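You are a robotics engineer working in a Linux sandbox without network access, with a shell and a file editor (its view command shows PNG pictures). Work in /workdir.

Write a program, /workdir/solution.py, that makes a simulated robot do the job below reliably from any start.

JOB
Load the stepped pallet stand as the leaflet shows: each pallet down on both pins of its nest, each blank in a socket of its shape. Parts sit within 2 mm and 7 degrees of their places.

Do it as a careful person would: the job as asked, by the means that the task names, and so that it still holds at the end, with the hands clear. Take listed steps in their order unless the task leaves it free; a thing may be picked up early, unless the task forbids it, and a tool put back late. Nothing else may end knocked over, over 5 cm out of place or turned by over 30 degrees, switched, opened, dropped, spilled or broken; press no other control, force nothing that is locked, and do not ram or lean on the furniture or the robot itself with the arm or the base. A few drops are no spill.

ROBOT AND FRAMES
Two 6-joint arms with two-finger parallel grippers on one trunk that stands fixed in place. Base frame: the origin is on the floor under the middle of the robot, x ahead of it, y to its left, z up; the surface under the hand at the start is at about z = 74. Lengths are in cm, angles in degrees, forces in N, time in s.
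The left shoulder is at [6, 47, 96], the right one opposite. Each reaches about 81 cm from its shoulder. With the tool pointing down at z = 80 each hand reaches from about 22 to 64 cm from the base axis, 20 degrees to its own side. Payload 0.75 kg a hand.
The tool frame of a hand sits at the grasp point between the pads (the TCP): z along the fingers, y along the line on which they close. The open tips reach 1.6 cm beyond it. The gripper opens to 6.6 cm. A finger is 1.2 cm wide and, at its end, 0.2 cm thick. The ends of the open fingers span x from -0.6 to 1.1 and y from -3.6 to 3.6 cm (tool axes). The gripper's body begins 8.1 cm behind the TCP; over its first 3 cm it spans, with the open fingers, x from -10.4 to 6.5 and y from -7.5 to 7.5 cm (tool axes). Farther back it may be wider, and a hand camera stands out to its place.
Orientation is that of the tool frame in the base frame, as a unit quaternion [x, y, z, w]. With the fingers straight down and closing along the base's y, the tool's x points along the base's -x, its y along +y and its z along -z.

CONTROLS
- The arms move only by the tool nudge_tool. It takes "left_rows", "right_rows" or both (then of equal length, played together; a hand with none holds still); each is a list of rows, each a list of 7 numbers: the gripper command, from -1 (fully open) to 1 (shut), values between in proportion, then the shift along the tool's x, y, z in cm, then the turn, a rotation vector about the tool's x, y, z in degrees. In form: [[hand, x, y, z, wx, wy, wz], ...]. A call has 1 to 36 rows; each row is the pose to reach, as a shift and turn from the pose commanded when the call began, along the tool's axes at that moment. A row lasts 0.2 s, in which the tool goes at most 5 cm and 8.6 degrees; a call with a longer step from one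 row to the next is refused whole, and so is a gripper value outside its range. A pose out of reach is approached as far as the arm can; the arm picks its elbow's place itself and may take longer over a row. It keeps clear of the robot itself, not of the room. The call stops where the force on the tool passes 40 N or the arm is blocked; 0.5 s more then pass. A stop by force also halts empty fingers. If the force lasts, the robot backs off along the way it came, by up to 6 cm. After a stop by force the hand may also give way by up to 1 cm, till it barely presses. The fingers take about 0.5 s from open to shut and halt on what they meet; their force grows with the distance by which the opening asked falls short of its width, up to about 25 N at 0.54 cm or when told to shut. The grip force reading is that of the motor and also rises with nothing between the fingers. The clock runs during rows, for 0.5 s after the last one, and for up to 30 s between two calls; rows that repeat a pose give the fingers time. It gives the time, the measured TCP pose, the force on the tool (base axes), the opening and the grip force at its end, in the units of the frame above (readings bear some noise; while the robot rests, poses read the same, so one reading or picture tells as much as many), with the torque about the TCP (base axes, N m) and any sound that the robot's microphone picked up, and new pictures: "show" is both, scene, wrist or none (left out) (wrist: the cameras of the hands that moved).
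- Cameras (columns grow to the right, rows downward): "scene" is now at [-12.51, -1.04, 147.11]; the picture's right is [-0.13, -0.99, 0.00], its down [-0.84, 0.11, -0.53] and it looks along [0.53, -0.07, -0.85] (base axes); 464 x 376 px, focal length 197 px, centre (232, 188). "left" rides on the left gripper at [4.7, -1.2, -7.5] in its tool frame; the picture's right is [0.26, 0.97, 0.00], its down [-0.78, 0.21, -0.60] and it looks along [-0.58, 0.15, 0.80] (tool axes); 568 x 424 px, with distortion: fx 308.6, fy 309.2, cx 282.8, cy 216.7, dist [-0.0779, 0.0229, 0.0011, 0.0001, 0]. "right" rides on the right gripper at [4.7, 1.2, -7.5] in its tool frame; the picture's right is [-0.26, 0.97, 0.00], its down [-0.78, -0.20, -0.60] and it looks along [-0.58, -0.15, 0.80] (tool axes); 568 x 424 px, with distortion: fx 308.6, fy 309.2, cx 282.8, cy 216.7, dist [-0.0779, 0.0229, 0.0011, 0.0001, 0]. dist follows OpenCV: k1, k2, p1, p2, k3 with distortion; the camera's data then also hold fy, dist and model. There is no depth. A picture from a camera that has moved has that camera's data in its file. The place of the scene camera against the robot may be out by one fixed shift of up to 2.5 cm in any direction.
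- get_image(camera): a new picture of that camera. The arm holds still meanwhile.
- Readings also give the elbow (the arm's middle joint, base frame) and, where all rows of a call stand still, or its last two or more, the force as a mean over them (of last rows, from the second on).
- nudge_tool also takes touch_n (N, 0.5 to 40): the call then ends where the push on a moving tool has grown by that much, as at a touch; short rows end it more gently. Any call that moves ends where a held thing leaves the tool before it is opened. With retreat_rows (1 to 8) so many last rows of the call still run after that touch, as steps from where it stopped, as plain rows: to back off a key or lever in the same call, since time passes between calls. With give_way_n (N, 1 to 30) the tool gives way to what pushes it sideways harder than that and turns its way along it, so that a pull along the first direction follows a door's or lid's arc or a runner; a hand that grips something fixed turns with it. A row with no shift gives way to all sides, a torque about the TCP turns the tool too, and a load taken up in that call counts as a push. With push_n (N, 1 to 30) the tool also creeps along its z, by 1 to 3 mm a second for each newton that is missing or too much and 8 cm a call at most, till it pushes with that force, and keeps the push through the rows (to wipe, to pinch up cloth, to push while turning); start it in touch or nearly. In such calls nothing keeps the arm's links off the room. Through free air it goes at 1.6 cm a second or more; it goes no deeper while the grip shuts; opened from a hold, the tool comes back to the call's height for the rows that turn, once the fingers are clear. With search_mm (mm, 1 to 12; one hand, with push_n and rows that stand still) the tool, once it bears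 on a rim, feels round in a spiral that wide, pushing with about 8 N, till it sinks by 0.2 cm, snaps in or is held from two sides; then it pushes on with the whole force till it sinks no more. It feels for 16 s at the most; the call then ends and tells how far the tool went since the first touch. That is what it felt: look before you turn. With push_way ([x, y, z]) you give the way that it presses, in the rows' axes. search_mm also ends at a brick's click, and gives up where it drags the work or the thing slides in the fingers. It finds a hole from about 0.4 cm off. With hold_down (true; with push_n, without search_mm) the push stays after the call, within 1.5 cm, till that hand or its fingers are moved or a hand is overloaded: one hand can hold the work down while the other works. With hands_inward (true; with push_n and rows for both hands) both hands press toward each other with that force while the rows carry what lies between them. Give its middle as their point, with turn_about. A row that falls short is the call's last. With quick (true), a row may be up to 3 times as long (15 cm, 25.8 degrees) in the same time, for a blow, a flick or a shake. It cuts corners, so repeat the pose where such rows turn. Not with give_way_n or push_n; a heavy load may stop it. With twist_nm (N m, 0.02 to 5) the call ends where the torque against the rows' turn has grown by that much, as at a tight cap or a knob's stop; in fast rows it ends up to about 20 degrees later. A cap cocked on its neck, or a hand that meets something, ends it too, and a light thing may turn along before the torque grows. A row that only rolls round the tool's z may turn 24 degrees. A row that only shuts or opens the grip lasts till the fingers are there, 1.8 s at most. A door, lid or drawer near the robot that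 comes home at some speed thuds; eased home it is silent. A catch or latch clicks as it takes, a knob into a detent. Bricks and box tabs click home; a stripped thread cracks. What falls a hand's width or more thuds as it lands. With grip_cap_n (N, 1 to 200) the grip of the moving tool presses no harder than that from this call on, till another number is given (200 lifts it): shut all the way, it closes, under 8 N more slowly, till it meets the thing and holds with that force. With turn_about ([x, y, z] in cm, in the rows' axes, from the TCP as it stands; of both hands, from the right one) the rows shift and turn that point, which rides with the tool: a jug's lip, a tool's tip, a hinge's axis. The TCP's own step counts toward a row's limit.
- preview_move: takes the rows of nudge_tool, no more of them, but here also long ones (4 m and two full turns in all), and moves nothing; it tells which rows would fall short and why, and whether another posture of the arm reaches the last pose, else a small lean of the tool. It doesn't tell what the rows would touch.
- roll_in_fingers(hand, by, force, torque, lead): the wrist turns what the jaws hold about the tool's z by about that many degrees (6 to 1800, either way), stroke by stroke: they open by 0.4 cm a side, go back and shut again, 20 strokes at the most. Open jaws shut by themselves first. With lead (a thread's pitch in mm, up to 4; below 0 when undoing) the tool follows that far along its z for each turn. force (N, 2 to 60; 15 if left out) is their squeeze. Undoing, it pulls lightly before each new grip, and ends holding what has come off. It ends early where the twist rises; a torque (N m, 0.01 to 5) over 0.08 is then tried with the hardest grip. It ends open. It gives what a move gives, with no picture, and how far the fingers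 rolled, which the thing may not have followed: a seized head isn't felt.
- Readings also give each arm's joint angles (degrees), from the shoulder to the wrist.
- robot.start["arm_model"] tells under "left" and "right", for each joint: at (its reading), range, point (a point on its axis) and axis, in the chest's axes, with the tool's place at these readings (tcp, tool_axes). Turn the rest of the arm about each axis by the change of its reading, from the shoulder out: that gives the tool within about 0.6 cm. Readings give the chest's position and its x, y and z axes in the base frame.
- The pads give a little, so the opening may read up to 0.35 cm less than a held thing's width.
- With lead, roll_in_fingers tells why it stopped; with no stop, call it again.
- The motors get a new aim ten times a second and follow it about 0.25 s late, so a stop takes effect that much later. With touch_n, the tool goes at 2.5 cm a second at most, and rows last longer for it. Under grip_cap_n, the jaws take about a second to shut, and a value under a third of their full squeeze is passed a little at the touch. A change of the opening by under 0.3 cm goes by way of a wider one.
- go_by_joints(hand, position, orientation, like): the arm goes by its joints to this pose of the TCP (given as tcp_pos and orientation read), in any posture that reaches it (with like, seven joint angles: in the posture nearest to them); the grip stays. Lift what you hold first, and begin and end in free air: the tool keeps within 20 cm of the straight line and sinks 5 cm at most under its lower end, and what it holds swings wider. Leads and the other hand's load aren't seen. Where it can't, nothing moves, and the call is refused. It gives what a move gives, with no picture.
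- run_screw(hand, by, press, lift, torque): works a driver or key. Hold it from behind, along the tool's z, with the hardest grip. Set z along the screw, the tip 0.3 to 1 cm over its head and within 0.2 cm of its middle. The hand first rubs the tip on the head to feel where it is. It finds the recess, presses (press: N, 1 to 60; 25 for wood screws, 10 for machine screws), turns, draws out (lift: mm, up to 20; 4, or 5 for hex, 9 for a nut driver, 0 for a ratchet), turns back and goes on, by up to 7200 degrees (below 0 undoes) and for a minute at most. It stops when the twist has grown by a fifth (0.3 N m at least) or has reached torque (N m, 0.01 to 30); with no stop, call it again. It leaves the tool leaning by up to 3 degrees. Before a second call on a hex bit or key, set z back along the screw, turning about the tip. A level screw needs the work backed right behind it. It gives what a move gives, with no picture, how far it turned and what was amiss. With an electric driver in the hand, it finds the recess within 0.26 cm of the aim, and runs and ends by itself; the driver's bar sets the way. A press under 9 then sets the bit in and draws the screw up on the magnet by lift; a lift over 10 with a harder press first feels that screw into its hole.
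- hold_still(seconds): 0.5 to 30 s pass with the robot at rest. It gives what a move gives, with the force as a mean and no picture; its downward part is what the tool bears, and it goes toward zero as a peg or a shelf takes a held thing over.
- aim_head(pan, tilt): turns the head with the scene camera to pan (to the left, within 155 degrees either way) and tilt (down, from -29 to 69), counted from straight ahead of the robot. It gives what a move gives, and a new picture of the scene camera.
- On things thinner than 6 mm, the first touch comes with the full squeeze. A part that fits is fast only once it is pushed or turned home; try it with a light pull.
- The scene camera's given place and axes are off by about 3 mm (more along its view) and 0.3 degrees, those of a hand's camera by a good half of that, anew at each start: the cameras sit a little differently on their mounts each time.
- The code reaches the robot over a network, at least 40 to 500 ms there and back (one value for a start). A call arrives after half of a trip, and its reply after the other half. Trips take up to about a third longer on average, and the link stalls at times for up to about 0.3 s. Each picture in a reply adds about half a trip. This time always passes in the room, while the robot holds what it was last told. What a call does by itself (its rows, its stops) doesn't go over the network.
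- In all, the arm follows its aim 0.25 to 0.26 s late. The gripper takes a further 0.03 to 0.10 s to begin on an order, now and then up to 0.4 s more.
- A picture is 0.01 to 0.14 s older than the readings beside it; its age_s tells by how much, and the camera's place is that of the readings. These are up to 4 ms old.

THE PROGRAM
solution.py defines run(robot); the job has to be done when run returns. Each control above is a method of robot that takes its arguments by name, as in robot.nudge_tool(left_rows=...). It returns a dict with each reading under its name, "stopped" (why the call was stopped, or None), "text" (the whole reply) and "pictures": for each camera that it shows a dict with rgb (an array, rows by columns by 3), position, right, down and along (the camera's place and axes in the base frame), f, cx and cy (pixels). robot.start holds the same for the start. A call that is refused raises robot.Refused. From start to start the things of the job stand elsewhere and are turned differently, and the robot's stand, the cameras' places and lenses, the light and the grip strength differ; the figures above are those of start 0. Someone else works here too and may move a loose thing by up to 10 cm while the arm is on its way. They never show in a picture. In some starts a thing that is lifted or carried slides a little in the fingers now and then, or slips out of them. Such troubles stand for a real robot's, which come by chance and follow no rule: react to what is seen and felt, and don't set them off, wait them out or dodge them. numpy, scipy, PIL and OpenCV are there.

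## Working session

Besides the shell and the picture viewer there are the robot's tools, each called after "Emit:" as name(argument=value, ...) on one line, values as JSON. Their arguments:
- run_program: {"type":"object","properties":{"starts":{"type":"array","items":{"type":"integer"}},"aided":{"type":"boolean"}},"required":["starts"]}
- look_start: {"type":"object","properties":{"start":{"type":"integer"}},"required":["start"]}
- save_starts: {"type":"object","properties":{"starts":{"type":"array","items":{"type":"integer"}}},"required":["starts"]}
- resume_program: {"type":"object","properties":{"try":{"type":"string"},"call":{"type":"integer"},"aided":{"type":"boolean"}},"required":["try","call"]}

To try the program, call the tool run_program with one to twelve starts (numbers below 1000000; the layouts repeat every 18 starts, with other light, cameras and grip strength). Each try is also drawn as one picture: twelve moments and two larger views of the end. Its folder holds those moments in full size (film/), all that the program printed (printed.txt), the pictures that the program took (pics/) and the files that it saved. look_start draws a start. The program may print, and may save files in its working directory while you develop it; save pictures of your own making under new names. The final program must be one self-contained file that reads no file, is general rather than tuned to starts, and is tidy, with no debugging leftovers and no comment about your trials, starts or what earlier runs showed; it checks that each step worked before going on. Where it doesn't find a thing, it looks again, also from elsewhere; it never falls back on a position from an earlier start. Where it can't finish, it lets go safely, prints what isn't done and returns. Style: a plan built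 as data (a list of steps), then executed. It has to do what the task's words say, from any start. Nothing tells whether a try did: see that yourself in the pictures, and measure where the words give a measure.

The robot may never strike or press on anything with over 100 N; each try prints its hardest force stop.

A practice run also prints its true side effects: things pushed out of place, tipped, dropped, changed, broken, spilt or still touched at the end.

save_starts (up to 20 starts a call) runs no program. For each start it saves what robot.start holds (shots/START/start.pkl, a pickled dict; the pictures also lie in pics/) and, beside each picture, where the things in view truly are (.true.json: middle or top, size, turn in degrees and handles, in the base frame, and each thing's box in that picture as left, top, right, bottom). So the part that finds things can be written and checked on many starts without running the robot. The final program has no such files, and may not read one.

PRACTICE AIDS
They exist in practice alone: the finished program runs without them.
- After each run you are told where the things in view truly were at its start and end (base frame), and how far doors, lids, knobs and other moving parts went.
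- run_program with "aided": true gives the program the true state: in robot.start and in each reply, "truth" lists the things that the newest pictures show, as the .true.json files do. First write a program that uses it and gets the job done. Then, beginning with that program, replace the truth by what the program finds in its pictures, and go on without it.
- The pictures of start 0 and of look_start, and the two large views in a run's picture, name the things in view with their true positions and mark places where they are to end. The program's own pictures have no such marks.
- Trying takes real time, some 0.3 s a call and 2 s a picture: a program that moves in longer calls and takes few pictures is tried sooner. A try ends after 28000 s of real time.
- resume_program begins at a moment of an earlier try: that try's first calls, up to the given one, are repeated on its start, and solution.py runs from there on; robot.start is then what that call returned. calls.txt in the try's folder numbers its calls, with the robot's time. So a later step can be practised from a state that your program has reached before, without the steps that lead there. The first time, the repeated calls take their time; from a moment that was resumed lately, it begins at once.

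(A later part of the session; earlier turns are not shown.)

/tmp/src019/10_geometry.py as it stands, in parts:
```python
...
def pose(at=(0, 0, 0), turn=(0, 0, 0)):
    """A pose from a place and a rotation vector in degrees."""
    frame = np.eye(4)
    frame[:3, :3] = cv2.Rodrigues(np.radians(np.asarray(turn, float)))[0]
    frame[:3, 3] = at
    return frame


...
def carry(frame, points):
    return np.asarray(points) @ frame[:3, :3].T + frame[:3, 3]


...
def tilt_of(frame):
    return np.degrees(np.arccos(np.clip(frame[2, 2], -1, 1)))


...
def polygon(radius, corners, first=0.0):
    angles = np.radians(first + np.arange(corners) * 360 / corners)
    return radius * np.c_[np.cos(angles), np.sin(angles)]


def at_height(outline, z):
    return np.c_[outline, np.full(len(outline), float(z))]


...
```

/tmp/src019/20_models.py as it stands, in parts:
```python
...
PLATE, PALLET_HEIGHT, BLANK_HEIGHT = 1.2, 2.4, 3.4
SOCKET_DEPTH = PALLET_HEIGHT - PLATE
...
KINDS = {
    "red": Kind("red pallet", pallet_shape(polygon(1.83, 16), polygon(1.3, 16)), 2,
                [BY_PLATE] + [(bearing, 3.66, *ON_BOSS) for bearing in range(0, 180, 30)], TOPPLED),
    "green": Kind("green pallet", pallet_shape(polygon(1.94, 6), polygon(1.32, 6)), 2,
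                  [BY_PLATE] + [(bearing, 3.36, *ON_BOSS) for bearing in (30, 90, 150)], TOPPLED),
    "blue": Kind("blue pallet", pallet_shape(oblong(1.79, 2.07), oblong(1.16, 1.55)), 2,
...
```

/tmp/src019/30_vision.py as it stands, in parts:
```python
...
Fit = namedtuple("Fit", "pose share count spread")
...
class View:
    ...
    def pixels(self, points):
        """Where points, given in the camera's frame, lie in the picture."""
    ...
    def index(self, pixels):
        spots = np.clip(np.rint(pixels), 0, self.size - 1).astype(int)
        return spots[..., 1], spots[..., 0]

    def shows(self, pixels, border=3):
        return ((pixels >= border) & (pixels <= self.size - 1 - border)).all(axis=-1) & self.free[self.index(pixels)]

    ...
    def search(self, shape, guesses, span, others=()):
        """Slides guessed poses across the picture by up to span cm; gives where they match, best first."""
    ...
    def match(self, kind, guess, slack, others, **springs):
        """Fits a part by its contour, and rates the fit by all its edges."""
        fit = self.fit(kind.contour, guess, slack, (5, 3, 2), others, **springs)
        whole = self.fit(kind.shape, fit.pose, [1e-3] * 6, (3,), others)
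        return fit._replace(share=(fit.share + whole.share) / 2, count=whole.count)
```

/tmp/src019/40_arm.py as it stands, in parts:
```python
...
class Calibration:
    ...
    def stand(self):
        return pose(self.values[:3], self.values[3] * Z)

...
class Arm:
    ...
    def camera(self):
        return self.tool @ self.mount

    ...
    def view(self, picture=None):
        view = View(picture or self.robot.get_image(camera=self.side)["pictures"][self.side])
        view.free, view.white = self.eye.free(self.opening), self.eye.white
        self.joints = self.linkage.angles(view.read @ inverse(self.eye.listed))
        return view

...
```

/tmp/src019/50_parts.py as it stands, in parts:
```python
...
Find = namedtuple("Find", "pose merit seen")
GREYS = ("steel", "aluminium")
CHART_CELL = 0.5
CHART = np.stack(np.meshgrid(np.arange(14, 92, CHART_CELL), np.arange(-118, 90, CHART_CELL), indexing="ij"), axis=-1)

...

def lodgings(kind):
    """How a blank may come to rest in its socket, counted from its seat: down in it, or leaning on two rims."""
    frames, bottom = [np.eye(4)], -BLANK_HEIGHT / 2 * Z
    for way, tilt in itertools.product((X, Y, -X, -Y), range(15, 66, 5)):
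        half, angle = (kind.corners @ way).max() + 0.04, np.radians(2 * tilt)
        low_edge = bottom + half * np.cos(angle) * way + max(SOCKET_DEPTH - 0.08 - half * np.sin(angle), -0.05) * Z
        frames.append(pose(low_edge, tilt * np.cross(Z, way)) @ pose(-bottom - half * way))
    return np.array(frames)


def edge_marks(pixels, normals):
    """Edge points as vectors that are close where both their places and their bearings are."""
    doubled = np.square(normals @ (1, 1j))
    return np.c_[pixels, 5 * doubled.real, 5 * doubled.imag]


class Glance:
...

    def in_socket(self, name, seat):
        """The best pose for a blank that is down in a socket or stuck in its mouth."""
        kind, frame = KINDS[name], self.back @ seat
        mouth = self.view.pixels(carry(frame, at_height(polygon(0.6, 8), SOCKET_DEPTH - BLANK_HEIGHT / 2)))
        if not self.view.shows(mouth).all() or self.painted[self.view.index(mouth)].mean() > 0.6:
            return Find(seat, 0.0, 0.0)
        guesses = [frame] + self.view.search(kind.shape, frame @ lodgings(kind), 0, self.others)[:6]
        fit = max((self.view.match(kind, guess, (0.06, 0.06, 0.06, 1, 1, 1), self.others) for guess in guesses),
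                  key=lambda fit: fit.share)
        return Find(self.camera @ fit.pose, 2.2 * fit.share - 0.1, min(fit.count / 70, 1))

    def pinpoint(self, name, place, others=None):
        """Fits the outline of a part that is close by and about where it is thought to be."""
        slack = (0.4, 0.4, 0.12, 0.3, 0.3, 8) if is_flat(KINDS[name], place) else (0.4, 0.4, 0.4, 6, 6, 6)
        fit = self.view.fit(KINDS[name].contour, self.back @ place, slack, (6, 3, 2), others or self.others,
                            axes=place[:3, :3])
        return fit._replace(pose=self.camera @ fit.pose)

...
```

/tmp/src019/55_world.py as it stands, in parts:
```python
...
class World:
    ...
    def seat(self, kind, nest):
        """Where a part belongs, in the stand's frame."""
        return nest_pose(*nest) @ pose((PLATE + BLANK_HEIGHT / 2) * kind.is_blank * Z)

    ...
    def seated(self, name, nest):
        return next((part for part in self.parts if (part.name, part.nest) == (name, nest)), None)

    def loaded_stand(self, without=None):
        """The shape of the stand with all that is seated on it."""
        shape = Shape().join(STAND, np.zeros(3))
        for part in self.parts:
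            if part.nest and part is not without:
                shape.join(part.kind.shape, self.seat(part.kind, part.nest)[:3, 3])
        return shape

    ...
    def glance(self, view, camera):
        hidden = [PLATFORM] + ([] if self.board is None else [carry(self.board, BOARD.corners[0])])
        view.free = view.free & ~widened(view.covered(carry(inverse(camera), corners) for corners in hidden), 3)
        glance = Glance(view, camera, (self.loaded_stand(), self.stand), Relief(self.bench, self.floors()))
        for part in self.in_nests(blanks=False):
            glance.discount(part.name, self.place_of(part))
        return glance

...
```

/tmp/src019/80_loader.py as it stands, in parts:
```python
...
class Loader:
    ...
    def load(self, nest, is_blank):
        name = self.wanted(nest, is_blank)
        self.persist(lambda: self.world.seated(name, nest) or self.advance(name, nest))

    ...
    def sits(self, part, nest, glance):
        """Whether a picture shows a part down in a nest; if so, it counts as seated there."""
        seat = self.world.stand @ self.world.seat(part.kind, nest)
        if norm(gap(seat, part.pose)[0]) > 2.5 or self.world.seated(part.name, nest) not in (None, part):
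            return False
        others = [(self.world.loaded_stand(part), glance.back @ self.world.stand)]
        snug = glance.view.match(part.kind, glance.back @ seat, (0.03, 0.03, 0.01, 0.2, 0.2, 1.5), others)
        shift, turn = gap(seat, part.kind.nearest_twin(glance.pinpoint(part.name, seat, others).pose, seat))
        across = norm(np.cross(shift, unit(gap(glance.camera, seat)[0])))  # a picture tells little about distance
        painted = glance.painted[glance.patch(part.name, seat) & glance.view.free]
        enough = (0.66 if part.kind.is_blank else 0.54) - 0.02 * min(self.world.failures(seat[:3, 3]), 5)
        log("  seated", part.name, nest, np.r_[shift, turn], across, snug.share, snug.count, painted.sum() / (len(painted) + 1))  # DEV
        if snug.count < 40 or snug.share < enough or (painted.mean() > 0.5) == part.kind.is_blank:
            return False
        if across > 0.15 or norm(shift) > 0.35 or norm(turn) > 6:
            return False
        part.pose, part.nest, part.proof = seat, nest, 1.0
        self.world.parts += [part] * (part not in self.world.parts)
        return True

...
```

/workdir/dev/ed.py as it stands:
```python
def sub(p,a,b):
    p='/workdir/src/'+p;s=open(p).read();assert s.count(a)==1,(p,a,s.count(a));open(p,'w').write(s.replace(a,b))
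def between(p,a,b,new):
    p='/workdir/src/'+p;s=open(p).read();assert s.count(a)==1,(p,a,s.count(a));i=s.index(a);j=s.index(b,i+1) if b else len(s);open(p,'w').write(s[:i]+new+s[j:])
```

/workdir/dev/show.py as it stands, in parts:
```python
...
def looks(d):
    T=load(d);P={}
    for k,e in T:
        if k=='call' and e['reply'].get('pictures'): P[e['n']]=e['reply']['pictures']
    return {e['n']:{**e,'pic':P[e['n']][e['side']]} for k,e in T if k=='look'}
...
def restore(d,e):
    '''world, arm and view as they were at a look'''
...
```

```bash
cd /workdir; for s in 36 37 38 40 41 44 48 49 52 53; do echo "== $s"; grep -E "INJECT|TROUBLE|LOST|DOUBT|FAILED|seated alu" runs/019_start$s/out.txt | grep -vE " 0 0.00$" | cut -c1-130 | head -24; done
```

```text
== 36
134 309 TROUBLE it is not clear how the part lies in the fingers 
150 352 TROUBLE the right arm stopped (its fingers are empty) 
151 354 LOST blue [31.46  1.07 77.69]
185 420 TROUBLE the part is not where it was 
186 424 LOST green [42.47 16.88 75.27]
324 726 INJECTED aluminium (2, 2) [ 0.35  0.   -0.  ] [  0.1  -23.78   0.22]
327 730   seated aluminium (2, 2) [ 0.22 -0.05 -0.14 -0.12  0.    6.2 ] 0.11 0.29 116 0.09
327 730 TROUBLE the part does not sit right 
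328 733 LOST aluminium [ 50.95 -44.6   87.95]
335 756   seated aluminium (2, 2) [-0.32  0.01 -0.    0.06  0.02  2.96] 0.25 0.24 115 0.05
353 787   seated aluminium (2, 2) [ 0.01  0.   -0.09  0.03  0.01 -0.26] 0.02 0.91 93 0.01
438 963   seated aluminium (1, 1) [-0.01 -0.01  0.    0.04  0.01 -0.25] 0.02 0.91 112 0.39
533 1156   seated aluminium (0, 0) [ 0.02 -0.    0.03  0.02 -0.04 -0.68] 0.00 0.90 122 0.42
536 1165   seated aluminium (1, 1) [ 0.14 -0.02 -0.06 -0.06  0.   -0.76] 0.03 0.74 125 0.28
536 1165   seated aluminium (0, 0) [-0.02 -0.03  0.   -0.05 -0.    1.36] 0.03 0.78 126 0.50
538 1170   seated aluminium (2, 2) [-0.02 -0.03  0.01 -0.01 -0.01  0.52] 0.04 0.74 54 0.26
540 1175 DOUBTED []
== 37
284 525   seated aluminium (2, 2) [ 0.03  0.01  0.01  0.04  0.   -0.51] 0.03 0.86 104 0.05
378 673 INJECTED aluminium (1, 1) [-0.35  0.   -0.  ] [ 0.1  20.96 -0.21]
381 677   seated aluminium (1, 1) [ 0.14  0.01 -0.03  0.01 -0.01  0.35] 0.14 0.51 89 0.02
381 677 TROUBLE the part does not sit right 
382 680 LOST aluminium [ 37.05 -40.24  84.62]
389 699   seated aluminium (1, 1) [ 0.06 -0.01  0.12  0.01 -0.02  0.44] 0.04 0.75 102 0.05
505 874   seated aluminium (0, 0) [-0.01  0.01  0.03  0.04 -0.07 -0.37] 0.02 0.89 105 0.24
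508 882   seated aluminium (1, 1) [ 0.7  -0.11  0.13 -0.01 -0.    1.65] 0.63 0.06 131 0.30
510 887   seated aluminium (0, 0) [ 0.02  0.02 -0.06  0.03  0.    0.75] 0.01 0.74 105 0.26
512 890   seated aluminium (1, 1) [ 0.3  -0.15  0.02 -0.05  0.02 -0.21] 0.31 0.38 43 0.03
514 895   seated aluminium (2, 2) [ 0.01 -0.02  0.04 -0.01  0.    0.23] 0.05 0.62 89 0.34
514 895   seated aluminium (1, 1) [ 0.4   0.02 -0.03  0.02 -0.01  0.56] 0.35 0.59 115 0.05
516 898   seated aluminium (1, 1) [ 0.21  0.2  -0.01 -0.   -0.01 -0.94] 0.28 0.10 122 0.18
518 903   seated aluminium (2, 2) [-0.09 -0.05  0.05 -0.    0.08  3.05] 0.08 0.66 118 0.28
518 903   seated aluminium (1, 1) [-0.16  0.04  0.03  0.    0.09 -5.51] 0.16 0.25 125 0.15
520 908   seated aluminium (2, 2) [ 0.01 -0.16 -0.12  0.01  0.03 -0.31] 0.05 0.88 115 0.16
520 908   seated aluminium (1, 1) [ 0.27  0.05  0.17  0.04  0.   -0.63] 0.18 0.50 110 0.08
520 908 DOUBTED [('aluminium', (1, 1))]
526 923   seated aluminium (1, 1) [ 0.07 -0.01  0.12 -0.06 -0.01  0.35] 0.04 0.74 101 0.04
== 38
357 667   seated aluminium (2, 2) [ 0.02  0.   -0.06 -0.09  0.06 -0.46] 0.01 0.88 107 0.28
451 811 INJECTED aluminium (1, 1) [ 0.35 -0.01 -0.  ] [ -0.37 -25.15  -0.03]
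454 814   seated aluminium (1, 1) [-0.05  0.02  0.36  0.03 -0.01  0.74] 0.05 0.72 96 0.04
454 814 TROUBLE the part does not sit right 
455 816 LOST aluminium [ 37.3  -15.27  84.69]
462 840   seated aluminium (1, 1) [-0.42 -0.07  0.14 -0.03  0.01 -3.58] 0.23 0.28 134 0.08
478 863   seated aluminium (1, 1) [-0.06 -0.02 -0.1  -0.01  0.   -0.01] 0.06 0.92 109 0.03
554 976 INJECTED aluminium (0, 0) [-0.   -0.35  0.  ] [-20.56   0.2   -0.19]
557 980   seated aluminium (0, 0) [ 0.06 -0.03  0.07  0.01  0.14 -0.65] 0.07 0.55 112 0.05
557 980 TROUBLE the part does not sit right 
558 982 LOST aluminium [29.56 -4.97 81.91]
565 1001   seated aluminium (0, 0) [-0.16 -0.3  -0.06 -0.05  0.41 -0.87] 0.26 0.48 126 0.09
583 1026   seated aluminium (0, 0) [ 0.04  0.05 -0.04  0.05  0.04 -0.06] 0.07 0.88 97 0.03
586 1032   seated aluminium (1, 1) [-0.06 -0.02  0.02  0.02 -0.    0.2 ] 0.02 0.85 113 0.26
586 1032   seated aluminium (0, 0) [-0.01  0.02  0.   -0.03  0.01  0.86] 0.02 0.74 129 0.49
588 1037   seated aluminium (2, 2) [-0.   -0.03  0.    0.   -0.    0.25] 0.03 0.75 37 0.16
590 1042   seated aluminium (2, 2) [-0.01 -0.07 -0.03  0.02  0.    0.81] 0.05 0.76 131 0.33
590 1042 DOUBTED []
== 40
42 130 TROUBLE the part is not where it was 
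43 135 LOST blue [37.79 -3.78 75.65]
72 192 TROUBLE the part does not sit right 
73 195 LOST blue [ 45.53 -40.6   84.69]
140 312 TROUBLE the part does not sit right 
141 315 LOST red [ 45.61 -20.67  84.89]
357 741 INJECTED aluminium (2, 2) [ 0.    0.35 -0.  ] [22.38 -0.15 -0.06]
360 744   seated aluminium (2, 2) [-0.06 -0.05  0.03  0.02  0.02 -0.98] 0.08 0.46 115 0.02
360 744 TROUBLE the part does not sit right 
361 747 LOST aluminium [ 45.91 -40.91  88.03]
376 798   seated aluminium (2, 2) [-0.33  0.01  0.18  0.12  0.03 -1.4 ] 0.14 0.27 118 0.05
394 823   seated aluminium (2, 2) [ 0.01 -0.   -0.02  0.02  0.   -0.38] 0.01 0.92 92 0.00
491 997   seated aluminium (1, 1) [-0.01 -0.05  0.1  -0.03 -0.04 -0.15] 0.06 0.89 103 0.26
580 1147 INJECTED aluminium (0, 0) [ 0.    0.35 -0.  ] [22.21 -0.13  0.09]
583 1151   seated aluminium (0, 0) [ 0.    0.04  0.15 -0.   -0.05 -0.27] 0.04 0.48 101 0.03
583 1151 TROUBLE the part does not sit right 
584 1154 LOST aluminium [ 29.13 -20.76  81.76]
593 1184   seated aluminium (0, 0) [-0.09 -0.01  0.12 -0.01  0.12 -0.02] 0.11 0.67 124 0.17
596 1190   seated aluminium (1, 1) [-0.02 -0.04  0.05 -0.09 -0.   -0.32] 0.04 0.83 124 0.43
596 1190   seated aluminium (0, 0) [ 0.14 -0.58 -0.01  0.02  0.02 -7.83] 0.54 0.28 66 0.33
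598 1195   seated aluminium (2, 2) [-0.04 -0.04  0.   -0.02 -0.01 -2.19] 0.04 0.77 48 0.38
600 1198   seated aluminium (0, 0) [  0.32  -0.22   0.     0.04  -0.05 -13.25] 0.39 0.09 130 0.46
602 1204   seated aluminium (0, 0) [-0.02  0.01  0.03 -0.   -0.03 -1.37] 0.02 0.32 106 0.13
606 1216   seated aluminium (0, 0) [ 0.    0.16  0.22  0.02 -0.04  0.28] 0.27 0.59 109 0.28
== 41
147 281 TROUBLE the part is not where it was 
148 285 LOST red [ 38.59 -68.01  75.71]
321 576   seated aluminium (2, 2) [ 0.06 -0.01 -0.07  0.04  0.03 -0.26] 0.03 0.85 106 0.28
410 709   seated aluminium (1, 1) [ 0.04  0.    0.05  0.06  0.03 -0.06] 0.05 0.89 102 0.28
469 802 TROUBLE it is not clear how the part lies in the fingers 
512 898 INJECTED aluminium (0, 0) [-0.35  0.   -0.  ] [ 0.13 20.28 -0.35]
515 902   seated aluminium (0, 0) [ 0.47  0.05  0.23 -0.03  0.01 -1.69] 0.33 0.37 108 0.10
515 902 TROUBLE the part does not sit right 
516 904 LOST aluminium [ 34.89 -24.66  81.83]
523 924   seated aluminium (0, 0) [ 0.1  -0.01  0.06  0.03 -0.    0.13] 0.11 0.55 121 0.02
541 951   seated aluminium (0, 0) [-0.03 -0.03 -0.01  0.12 -0.1   0.49] 0.04 0.85 116 0.19
544 956   seated aluminium (1, 1) [ 0.04  0.06  0.    0.01 -0.   -1.94] 0.07 0.41 42 0.38
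544 956   seated aluminium (0, 0) [ 0.05 -0.02 -0.01 -0.06 -0.01  1.48] 0.04 0.79 92 0.41
546 960   seated aluminium (2, 2) [ 0. -0.  0.  0.  0.  0.] 0.00 0.00 0 0.99
546 960   seated aluminium (1, 1) [ 0.    0.01  0.07 -0.02  0.   -0.19] 0.05 0.84 136 0.44
548 965   seated aluminium (2, 2) [ 0.04 -0.05  0.01 -0.   -0.   -0.38] 0.05 0.67 124 0.29
548 965 DOUBTED []
== 44
82 216 TROUBLE the part is not where it was 
83 220 LOST green [26.91  2.56 75.25]
300 658 INJECTED aluminium (2, 2) [ 0.35 -0.   -0.  ] [ -0.14 -26.19   0.23]
303 662   seated aluminium (2, 2) [-0.4   0.03 -0.1   0.12  0.    0.13] 0.38 0.32 116 0.09
303 662 TROUBLE the part does not sit right 
304 666 LOST aluminium [ 50.22 -45.44  87.76]
311 690   seated aluminium (2, 2) [-0.4  -0.01  0.05  0.13  0.02 -2.02] 0.27 0.36 87 0.03
332 725   seated aluminium (2, 2) [ 0.04 -0.03 -0.21 -0.01 -0.01  0.2 ] 0.05 0.83 90 0.02
424 896 INJECTED aluminium (1, 1) [-0.   -0.35  0.  ] [-22.24   0.05   0.05]
427 901   seated aluminium (1, 1) [-0.05  0.35  0.2  -0.03  0.22 -4.22] 0.21 0.55 120 0.15
427 901 TROUBLE the part does not sit right 
428 904 LOST aluminium [ 42.68 -35.27  84.83]
439 937   seated aluminium (1, 1) [-0.03  0.04  0.04 -0.03 -0.15  0.1 ] 0.07 0.58 124 0.06
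457 967 TROUBLE it is not clear how the part lies in the fingers 
493 1034 TROUBLE it is not clear how the part lies in the fingers 
522 1096   seated aluminium (1, 1) [ 0.02 -0.05 -0.08 -0.02 -0.   -0.32] 0.06 0.90 91 0.02
623 1296   seated aluminium (0, 0) [ 0.01 -0.03 -0.07  0.02 -0.11  1.04] 0.01 0.78 106 0.06
626 1303   seated aluminium (1, 1) [ 0.   -0.    0.   -0.05  0.01 -0.22] 0.00 0.52 42 0.36
626 1303   seated aluminium (0, 0) [ 0.04 -0.03 -0.02 -0.05 -0.    0.74] 0.04 0.84 97 0.26
628 1308   seated aluminium (2, 2) [ 0.  0. -0.  0.  0. -0.] 0.00 0.00 0 1.00
628 1308   seated aluminium (1, 1) [ 0.01 -0.01 -0.   -0.01 -0.   -0.23] 0.01 0.93 119 0.39
630 1314   seated aluminium (2, 2) [ 0.03 -0.07 -0.02 -0.01  0.02 -0.24] 0.05 0.80 125 0.32
630 1314 DOUBTED []
== 48
305 546 INJECTED aluminium (2, 2) [-0.   -0.35  0.  ] [-25.01   0.16  -0.02]
308 549   seated aluminium (2, 2) [-0.08 -0.1   0.08  0.02  0.04 -5.  ] 0.12 0.50 90 0.02
308 549 TROUBLE the part does not sit right 
309 552 LOST aluminium [ 45.78 -40.19  87.72]
318 582   seated aluminium (2, 2) [-0.08 -0.13 -0.03 -0.01 -0.07 -5.09] 0.16 0.50 91 0.02
336 607   seated aluminium (2, 2) [-0.01 -0.08  0.05  0.05 -0.01 -1.54] 0.04 0.80 121 0.12
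442 767   seated aluminium (1, 1) [ 0.02 -0.   -0.03 -0.02 -0.04 -0.1 ] 0.03 0.91 105 0.25
556 941   seated aluminium (0, 0) [ 0.01 -0.01 -0.05  0.06  0.09 -0.13] 0.02 0.88 106 0.14
559 949   seated aluminium (1, 1) [-0.09  0.01  0.06 -0.06 -0.01 -0.4 ] 0.01 0.89 110 0.27
559 949   seated aluminium (0, 0) [-0.01  0.02  0.    0.    0.   -0.03] 0.02 0.69 39 0.75
561 953   seated aluminium (2, 2) [-0.  0.  0.  0.  0.  0.] 0.00 0.00 0 0.65
561 953   seated aluminium (0, 0) [-0.03  0.01 -0.01 -0.01 -0.04 -0.54] 0.03 0.77 122 0.32
563 956   seated aluminium (2, 2) [-0.01  0.    0.   -0.02  0.01  0.36] 0.00 0.66 62 0.36
563 956 DOUBTED []
== 49
55 171 TROUBLE the part is not under the hand 
56 174 LOST blue [23.22  1.03 75.06]
320 666 TROUBLE the right arm stopped (its fingers are empty) 
321 668 LOST aluminium [ 52.05 -46.02  85.76]
349 717   seated aluminium (2, 2) [ 0.05  0.03 -0.06 -0.06  0.04 -0.21] 0.05 0.85 107 0.27
417 851 TROUBLE the right arm stopped (its fingers are empty) 
418 853 LOST brass [ 46.44 -60.44  83.3 ]
476 959 INJECTED aluminium (1, 1) [-0.   -0.35  0.  ] [-21.85   0.12  -0.1 ]
479 962   seated aluminium (1, 1) [-0.06 -0.18  0.09  0.04  0.1  -6.91] 0.18 0.35 99 0.02
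479 962 TROUBLE the part does not sit right 
480 965 LOST aluminium [ 37.65 -29.94  84.77]
487 984   seated aluminium (1, 1) [-0.05 -0.15  0.07  0.04  0.21 -6.88] 0.16 0.43 93 0.02
503 1012   seated aluminium (1, 1) [ 0.02  0.1  -0.08  0.05 -0.04 -0.95] 0.04 0.84 128 0.14
535 1089 TROUBLE the right arm stopped (its fingers are empty) 
536 1091 LOST steel [ 47.8  -38.36  91.87]
630 1287 INJECTED aluminium (0, 0) [-0.35  0.   -0.  ] [ 0.25 20.74 -0.05]
633 1290   seated aluminium (0, 0) [ 0.21 -0.    0.24  0.   -0.   -1.83] 0.13 0.36 107 0.13
633 1290 TROUBLE the part does not sit right 
634 1293 LOST aluminium [ 29.87 -20.14  81.62]
645 1331   seated aluminium (0, 0) [-0.08  0.01  0.22 -0.03 -0.02  0.16] 0.06 0.67 94 0.04
648 1337   seated aluminium (1, 1) [-0.04  0.01  0.09 -0.   -0.01 -0.07] 0.06 0.75 114 0.28
648 1337   seated aluminium (0, 0) [ 0. -0.  0.  0. -0.  0.] 0.00 0.03 16 0.49
650 1341   seated aluminium (0, 0) [ 0.32 -0.1   0.06 -0.01 -0.    5.54] 0.33 0.33 126 0.17
652 1345   seated aluminium (2, 2) [ 0.04  0.01  0.01  0.04 -0.01  0.56] 0.04 0.39 40 0.44
== 52
153 312 TROUBLE the part is not under the hand 
154 314 LOST green [47.98 -8.07 75.19]
291 572 INJECTED aluminium (2, 2) [ 0.35 -0.   -0.  ] [ -0.   -23.26   0.21]
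294 576   seated aluminium (2, 2) [-0.47  0.02  0.15  0.06  0.01 -1.24] 0.30 0.33 116 0.06
294 576 TROUBLE the part does not sit right 
295 578 LOST aluminium [ 45.06 -39.93  88.  ]
302 599   seated aluminium (2, 2) [-0.36 -0.    0.16  0.2   0.02 -2.35] 0.19 0.32 114 0.01
318 623   seated aluminium (2, 2) [ 0.   -0.01 -0.04  0.01 -0.02  0.16] 0.01 0.90 96 0.01
448 823   seated aluminium (1, 1) [ 0.03  0.01  0.02  0.01 -0.06 -0.18] 0.03 0.93 100 0.12
538 961   seated aluminium (0, 0) [ 0.    0.02  0.01 -0.11  0.02 -0.45] 0.02 0.91 114 0.49
541 966   seated aluminium (1, 1) [-0.15  0.02  0.09 -0.03 -0.01  0.14] 0.03 0.82 112 0.24
541 966   seated aluminium (0, 0) [-0. -0.  0. -0. -0. -0.] 0.00 0.34 34 0.71
543 969   seated aluminium (0, 0) [-0.05 -0.04  0.1  -0.05 -0.02 -0.33] 0.01 0.86 125 0.45
545 974   seated aluminium (2, 2) [ 0.  0.  0.  0.  0. -0.] 0.00 0.00 0 0.99
547 980   seated aluminium (2, 2) [-0.   -0.05 -0.01 -0.    0.01 -0.08] 0.03 0.77 132 0.25
547 980 DOUBTED []
== 53
136 295 TROUBLE the part is not where it was 
137 300 LOST blue [36.17 17.98 75.09]
343 755 INJECTED aluminium (2, 2) [-0.   -0.35  0.  ] [-26.68   0.13   0.  ]
346 759   seated aluminium (2, 2) [ -0.01  -0.1   -0.08   0.02  -0.02 -11.69] 0.09 0.44 102 0.03
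346 759 TROUBLE the part does not sit right 
347 762 LOST aluminium [ 55.71 -39.82  87.64]
356 796   seated aluminium (2, 2) [  0.02  -0.01  -0.07   0.03   0.   -10.3 ] 0.02 0.43 100 0.06
375 831   seated aluminium (2, 2) [ 0.03 -0.    0.03  0.02  0.13 -0.42] 0.03 0.90 117 0.20
471 1000 INJECTED aluminium (1, 1) [ 0.    0.35 -0.  ] [22.23 -0.07  0.36]
474 1005   seated aluminium (1, 1) [ 0.02  0.16  0.17 -0.01 -0.05 -0.29] 0.15 0.38 99 0.03
474 1005 TROUBLE the part does not sit right 
475 1008 LOST aluminium [ 47.58 -30.53  84.33]
482 1029   seated aluminium (1, 1) [ 0.08 -0.21 -0.03  0.03  0.2   0.05] 0.21 0.55 139 0.12
517 1082   seated aluminium (1, 1) [ 0.03 -0.   -0.08  0.01  0.05  0.15] 0.03 0.85 122 0.03
602 1225   seated aluminium (0, 0) [ 0.02 -0.01 -0.06  0.05  0.08 -0.37] 0.03 0.83 106 0.06
605 1232   seated aluminium (1, 1) [ 0.05  0.01  0.04 -0.03 -0.01 -2.21] 0.06 0.72 123 0.29
605 1232   seated aluminium (0, 0) [ 0.01  0.03 -0.01 -0.07  0.    0.77] 0.02 0.77 130 0.46
611 1246   seated aluminium (2, 2) [ 0.   -0.03  0.01 -0.01 -0.   -0.57] 0.03 0.69 129 0.31
611 1246 DOUBTED []
```

```bash
cd /workdir; export OMP_NUM_THREADS=1 OPENBLAS_NUM_THREADS=1; cat > dev/si9.py <<'E'
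from show import *
import glob,re
R=[]
NAME={'aluminium':'small aluminium block','steel':'hexagon steel blank','brass':'round brass blank'}
for d in sorted(glob.glob('runs/019_start*/'))[int(sys.argv[1])::2]:
    d=d[:-1];L=looks(d);T={e['n']:e['reply'].get('truth') for k,e in load(d) if k=='call'};last=None
    for line in open(d+'/out.txt'):
        m=re.match(r'(\d+) \d+ +seated (aluminium|steel|brass) \((\d), (\d)\)',line)
        if not m: continue
        n,name,nest=int(m[1]),m[2],(int(m[3]),int(m[4]));e=L[n]
        if last!=n: W,a,v=restore(d,e);g=W.glance(v,e['camera']);last=n
        kind=KINDS[name];seat=W.stand@W.seat(kind,nest);others=[(W.loaded_stand(W.seated(name,nest)),g.back@W.stand)]
        snug=v.match(kind,g.back@seat,(0.03,0.03,0.01,0.2,0.2,1.5),others)
        if snug.count<40: continue
        gs=v.search(kind.shape,g.back@seat@lodgings(kind)[1:],0,others)[:6]
        fits=[v.match(kind,q,(0.06,0.06,0.06,1,1,1),others) for q in gs]
        f=max(fits,key=lambda f:f.share);s2=v.match(kind,g.back@seat,(0.06,0.06,0.06,1,1,1),others)
        R.append((d[-2:],n,name,nest,snug.share,s2.share,f.share,tilt_of(g.camera@f.pose),snug.count))
pickle.dump(R,open('/tmp/si9_%s.pkl'%sys.argv[1],'wb'))
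E
(python3 dev/si9.py 0 & python3 dev/si9.py 1; wait); python3 - <<'E'
import pickle,numpy as np
R=sum((pickle.load(open('/tmp/si9_%d.pkl'%k,'rb')) for k in (0,1)),[])
for nm in('aluminium','steel','brass'):
    A=[r for r in R if r[2]==nm and r[4]>.56];print(nm,len(A),np.percentile([r[4]-r[6] for r in A],[0,5,25,50]).round(2))
    for r in sorted(A,key=lambda r:r[4]-r[6])[:16 if nm[0]=='a' else 5]: print('  ',r[:2],r[3],np.round(r[4:],2).tolist())
E
```

```text
aluminium 67 [-0.35 -0.23  0.09  0.19]
   ('37', 514) (1, 1) [0.58, 0.61, 0.94, 59.42, 115.0]
   ('38', 557) (0, 0) [0.56, 0.57, 0.83, 23.9, 113.0]
   ('40', 606) (0, 0) [0.59, 0.78, 0.85, 29.95, 109.0]
   ('44', 439) (1, 1) [0.58, 0.57, 0.82, 30.29, 124.0]
   ('40', 593) (0, 0) [0.67, 0.7, 0.88, 24.41, 124.0]
   ('49', 666) (0, 0) [0.66, 0.73, 0.86, 41.07, 94.0]
   ('49', 645) (0, 0) [0.67, 0.75, 0.85, 41.0, 94.0]
   ('38', 454) (1, 1) [0.72, 0.73, 0.88, 49.46, 96.0]
   ('40', 614) (0, 0) [0.66, 0.67, 0.8, 20.33, 120.0]
   ('37', 526) (1, 1) [0.74, 0.78, 0.89, 58.13, 101.0]
   ('37', 389) (1, 1) [0.75, 0.78, 0.88, 53.78, 102.0]
   ('48', 563) (2, 2) [0.64, 0.64, 0.67, 35.1, 62.0]
   ('38', 586) (1, 1) [0.84, 0.85, 0.79, 35.15, 113.0]
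   ('49', 648) (1, 1) [0.74, 0.76, 0.68, 28.79, 113.0]
   ('53', 605) (1, 1) [0.71, 0.71, 0.65, 35.26, 123.0]
   ('52', 541) (1, 1) [0.82, 0.84, 0.75, 25.97, 112.0]
steel 65 [0.06 0.21 0.32 0.4 ]
   ('41', 544) (1, 0) [0.58, 0.59, 0.52, 29.9, 58.0]
   ('48', 563) (2, 1) [0.68, 0.65, 0.58, 29.99, 87.0]
   ('36', 540) (2, 1) [0.72, 0.75, 0.58, 15.15, 118.0]
   ('37', 510) (1, 0) [0.61, 0.6, 0.41, 15.0, 114.0]
   ('36', 536) (1, 0) [0.72, 0.72, 0.51, 28.48, 123.0]
brass 64 [0.06 0.19 0.25 0.36]
   ('38', 590) (2, 0) [0.79, 0.79, 0.73, 30.11, 48.0]
   ('53', 605) (1, 2) [0.62, 0.65, 0.52, 34.16, 88.0]
   ('53', 609) (1, 2) [0.79, 0.79, 0.62, 15.35, 89.0]
   ('38', 586) (0, 1) [0.83, 0.84, 0.64, 19.73, 87.0]
   ('44', 412) (1, 2) [0.82, 0.83, 0.62, 14.22, 75.0]
```

```bash
cd /workdir/dev; export OMP_NUM_THREADS=1 OPENBLAS_NUM_THREADS=1; python3 - <<'E'
from ed import *
between('50_parts.py','def lodgings','def edge_marks','''def lodgings(kind):
    """How a blank may lean on two rims of its socket, counted from its seat."""
    frames, bottom = [], -BLANK_HEIGHT / 2 * Z
    for way, tilt in itertools.product((X, Y, -X, -Y), range(15, 66, 5)):
        half, angle = (kind.corners @ way).max() + 0.04, np.radians(2 * tilt)
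        low_edge = bottom + half * np.cos(angle) * way + max(SOCKET_DEPTH - 0.08 - half * np.sin(angle), -0.05) * Z
        frames.append(pose(low_edge, tilt * np.cross(Z, way)) @ pose(-bottom - half * way))
    return np.array(frames)


''')
between('50_parts.py','    def in_socket','    def pinpoint','''    def lodged(self, kind, seat, others):
        """The best fit of a blank that is stuck at a slant in the mouth of a socket."""
        guesses = self.view.search(kind.shape, self.back @ seat @ lodgings(kind), 0, others)[:6]
        fits = [self.view.match(kind, guess, SOCKET_PLAY, others) for guess in guesses]
        return max(fits, key=lambda fit: fit.share, default=Fit(self.back @ seat, 0.0, 0, None))

    def in_socket(self, name, seat):
        """The best pose for a blank in a socket, unless that is seen to be empty."""
        kind, frame = KINDS[name], self.back @ seat
        mouth = self.view.pixels(carry(frame, at_height(polygon(0.6, 8), SOCKET_DEPTH - BLANK_HEIGHT / 2)))
        if not self.view.shows(mouth).all() or self.painted[self.view.index(mouth)].mean() > 0.6:
            return Find(seat, 0.0, 0.0)
        fit = max(self.view.match(kind, frame, SOCKET_PLAY, self.others), self.lodged(kind, seat, self.others),
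                  key=lambda fit: fit.share)
        return Find(self.camera @ fit.pose, 2.2 * fit.share - 0.1, min(fit.count / 70, 1))

''')
sub('50_parts.py','CHART_CELL = 0.5\n','SOCKET_PLAY = (0.06, 0.06, 0.06, 1, 1, 1)\nCHART_CELL = 0.5\n')
sub('80_loader.py','''        part.pose, part.nest, part.proof = seat, nest, 1.0
''','''        if part.kind.is_blank and glance.lodged(part.kind, seat, others).share > snug.share - 0.02:
            return False
        part.pose, part.nest, part.proof = seat, nest, 1.0
''')
E
cd ..; ./build.sh | grep -v attr; cat dev/lg.sh; dev/lg.sh 019_start40 52 84 look 130; dev/lg.sh 019_start40 122 150 look 130
```

```text
unused: ['terms', 'truth', 'yaw_of']
#!/bin/sh
awk -v a=$2 -v b=$3 '$1>=a && $1<=b' /workdir/runs/$1/out.txt | grep -vE "${4:- look | hold |slid\?}" | tr -s ' ' | cut -c1-${5:-120}
53 160 hold 0.41 394 [ 0.1 0.02 0.13 -0.11 1.51 0.02] 4.54
53 160 SLID 0.41 0.63 394 397 [ 0.21 0.02 0.08 -0.29 -0.07 -0.06]
53 160 PUT True [ 45.45 -40.72 83.57] cost 0.40 opening 6.40 lean 10.00
56 171 hold 0.63 398 [ 0.16 0.01 0.16 -0.33 -0.68 0.04] 4.54
56 171 slid? 0.63 0.63 398 397 [ 0.16 0. 0.16 -0.2 -0.77 0.06]
56 171 sight [-0.04 -0.21 -3.5 ] [-1.1 1.21 -0.26] [14.0, 2.7, -4.5]
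58 174 hold 0.63 398 [ 0.17 0.01 0.15 -0.33 -0.65 0.02] 4.54
58 174 slid? 0.63 0.63 398 398 [ 0.17 0.01 0.15 -0.23 -0.72 0.04]
58 174 sight [-0.02 -0.04 -3. ] [-0.9 2.02 0.1 ] [7.9, 1.8, -0.7]
60 176 hold 0.64 398 [ 0.17 0.01 0.15 -0.37 -0.63 -0.01] 4.54
60 176 slid? 0.64 0.64 398 398 [ 0.17 0.01 0.15 -0.3 -0.72 0.01]
60 176 sight [-0.2 -0.2 -2.21] [-0.54 -0.08 -0.17] [-12.6, -1.7, -0.6]
62 179 hold 0.63 398 [ 0.17 0.01 0.15 -0.31 -0.63 0.01] 4.54
62 179 slid? 0.63 0.64 398 398 [ 0.17 0.01 0.15 -0.26 -0.71 0.02]
62 179 sight [-0.18 -0.06 -1.92] [ 0.02 -0.22 -0.11] [-2.7, -0.3, 2.2]
64 181 hold 0.62 398 [ 0.17 0.01 0.15 -0.31 -0.66 -0. ] 4.54
64 181 slid? 0.62 0.62 398 398 [ 0.17 0.01 0.15 -0.25 -0.72 0.01]
64 181 sight [-0.16 -0.07 -1.75] [ 0.11 -0.21 -0.11] [2.5, 0.4, 3.0]
66 183 hold 0.64 398 [ 0.18 0.01 0.14 -0.37 -0.54 -0.03] 4.54
66 183 slid? 0.64 0.64 398 398 [ 0.18 0.01 0.14 -0.37 -0.59 -0.02]
66 183 sight [-0.03 -0.05 -1.61] [ 0.1 -0.81 -0.13] [-0.4, -0.4, 2.3]
67 186 entered 0.58
68 188 down 0.05
69 188 hold 0.62 381 [ 0.16 0.02 0.15 -0.58 -1.29 -0.03] 4.54
69 188 slid? 0.62 0.62 381 381 [ 0.16 0.02 0.15 -0.53 -1.4 -0.03]
69 188 sight [-0.02 -0.03 -0.03] [ 0.04 0.57 -0.17] [2.1, 0.3, 10.4]
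72 192 seated blue (2, 2) [ 0.1 0.12 -0.04 0.46 -0.39 0.12] 0.15 0.68 418 0.93
72 192 TROUBLE the part does not sit right 
73 195 LOST blue [ 45.53 -40.6 84.69]
75 201 PICK blue (2, 2) right [ 45.46 -40.69 84.75] cost 13.09 slop 0 width 4.60 opening 6.40 lean 9.73
77 206 hover [ 0.07 0.06 -0.05 -0.81 -1.02 0.08] 1.99 0.96
79 210 seated blue (2, 2) [ 0.07 0.14 -0.02 0.12 -0.33 0.15] 0.15 0.57 411 0.95
79 210 close [-0.01 0.02 0.02 -0.06 0.13 0.03] 0.58 408
81 214 shut 4.54 [-0.12 0.04 0.06 -0.01 0.11 0.04]
83 215 hold 0.54 400 [ 0.03 -0. -0.01 0.36 -0.15 -0.08] 4.54
83 215 slid? 0.54 0.55 400 400 [ 0.03 -0. -0.01 0.5 -0.17 -0.1 ]
83 215 PUT True [ 45.44 -40.72 83.58] cost 1.40 opening 6.40 lean 10.00
122 283 hover [-0.11 0.11 0.2 0.55 -0.03 0.31] 1.73 0.83
124 286 close [-0.1 0.03 -0.08 0.09 0.05 -0.15] 0.63 383
126 290 shut 4.56 [-0.19 -0.01 -0.08 -0.22 0.08 0.11]
128 292 hold 0.59 338 [ 0.17 0.02 -0.02 0.11 0.2 -0.02] 4.56
128 292 slid? 0.59 0.59 338 338 [ 0.17 0.02 -0.01 0.13 0.18 -0.01]
128 292 PUT True [ 45.6 -20.73 83.58] cost 0.69 opening 6.40 lean 20.00
130 297 hold 0.54 340 [ 0.13 0.01 0. -0.17 -0.73 0.07] 4.56
130 297 slid? 0.54 0.54 340 341 [ 0.12 0.01 0. -0.2 -0.82 0.05]
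130 297 sight [-0.01 -0.06 -3.37] [-0.31 -0.65 0.14] [-15.9, -8.4, -1.4]
132 300 hold 0.56 340 [ 0.13 0. 0.02 -0.06 -0.63 0.07] 4.56
132 300 slid? 0.56 0.56 340 341 [ 0.13 0. 0.02 -0.05 -0.69 0.06]
132 300 sight [-0.21 -0.14 -2.57] [-0.6 -0.28 0.15] [0.1, 1.8, 3.6]
134 302 hold 0.57 342 [ 0.12 0. 0.03 -0.11 -0.73 0.12] 4.56
134 302 slid? 0.57 0.57 342 342 [ 0.12 0. 0.03 -0.12 -0.78 0.11]
134 302 sight [ 0.04 0.05 -1.88] [-0.08 -0.93 0.13] [1.0, 0.5, 3.6]
135 306 entered 0.72
136 307 down -0.01
137 307 hold 0.59 338 [ 0.13 0. 0.03 -0.05 -0.24 0.05] 4.56
137 307 slid? 0.59 0.59 338 338 [ 0.13 0. 0.03 -0.08 -0.25 0.06]
137 307 sight [-0.02 0. -0.02] [-0.22 -0.46 -0.07] [4.0, 1.3, 8.3]
140 312 seated red (2, 0) [0.01 0.03 0.13 0.3 0.66 0.52] 0.08 0.54 368 0.97
140 312 TROUBLE the part does not sit right 
141 315 LOST red [ 45.61 -20.67 84.89]
143 321 PICK red (2, 0) right [ 45.61 -20.7 84.72] cost 12.75 slop 0 width 4.60 opening 6.40 lean 0.83
145 330 hover [ 0.05 -0.01 0.13 -0.04 -1.55 -0.09] 2.50 0.99
147 333 seated red (2, 0) [ 0.04 -0. 0.04 0.27 -1.07 0.15] 0.05 0.59 376 0.96
147 333 STEP seat the pallet of nest B-3
147 333 PICK red (1, 2) right [ 54.56 -11.27 75.74] cost 14.39 slop 0 width 4.60 opening 6.40 lean 9.32
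149 337 hover [-0.01 -0.16 -0.26 0.46 -0.99 0.26] 1.91 0.94
```

```bash
cd /workdir; export OMP_NUM_THREADS=1 OPENBLAS_NUM_THREADS=1; python3 dev/show.py 019_start40 69,72,137,140 2 1.25; dev/lg.sh 019_start40 0 145 "hold|slid|sight" 130 | grep -E "look" | awk '$1<24 || ($1>55 && $1<80) || $1>128'
```

```text
0 0 look right 0.73 2109 [-0. 0. -0. -0.01 -0.01 -0. ]
0 0 look left
3 9 look left 0.76 2557 [-0. -0.02 0.01 0.04 0. 0.02]
5 12 look left 0.73 1872 [-0. -0. 0.02 0. -0.02 0.01]
7 16 look left 0.73 2457 [ 0.03 0.01 -0.05 -0.08 0. -0.04]
10 27 look right 0.69 2160 [-0.01 0.01 0.04 0.03 -0.2 -0.02]
12 31 look right 0.74 2275 [ 0.01 0.05 -0.03 -0.15 -0.06 -0.08]
14 34 look right
16 41 look right 0.67 166 [ 0.37 0.3 -0.52 0.28 0.51 -0.11]
18 48 look right 0.66 672 [ 0.27 0.1 -0.47 -0.75 0.47 -0.43]
20 56 look right
22 63 look right 0.63 1911 [-0.09 -0. 0.24 -0.11 -0.55 -0.08]
56 171 look right 0.64 229 [-0.07 -0.06 0.05 -0. -0.26 0.06]
58 174 look right 0.71 213 [-0.1 -0.08 0.09 0.07 -0.42 -0.02]
60 176 look right 0.72 198 [-0.03 -0.06 -0. -0.2 0.37 0.02]
62 179 look right 0.73 185 [-0.04 -0.05 0.01 -0.17 0.25 0.01]
64 181 look right 0.73 181 [-0.07 -0.04 0.01 -0.21 0.25 0.01]
66 183 look right 0.71 181 [-0.04 -0.05 0.03 -0.21 0.3 -0.01]
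69 188 look right 0.76 159 [-0.08 -0.08 0.1 -0.34 -0.31 -0.16]
72 192 look right
75 201 look right 0.60 1022 [-0.04 -0. 0.09 -0.06 -0.15 -0.01]
77 206 look right
79 210 look right
130 297 look right 0.68 396 [-0.02 -0.06 -0.09 0.17 -0.24 -0.34]
132 300 look right 0.71 322 [-0.01 -0.05 -0.1 0.21 -0.2 -0.37]
134 302 look right 0.68 323 [-0. -0.05 -0.12 0.17 -0.17 -0.35]
137 307 look right 0.65 288 [ 0.01 -0.07 -0.1 0.13 -0.16 -0.33]
140 312 look right
143 321 look right 0.61 1362 [-0.08 -0.04 -0.12 -0.15 -0.1 0.05]
145 330 look right 0.64 1008 [-0.07 -0.05 -0.05 -0.23 -0.27 -0.15]
```

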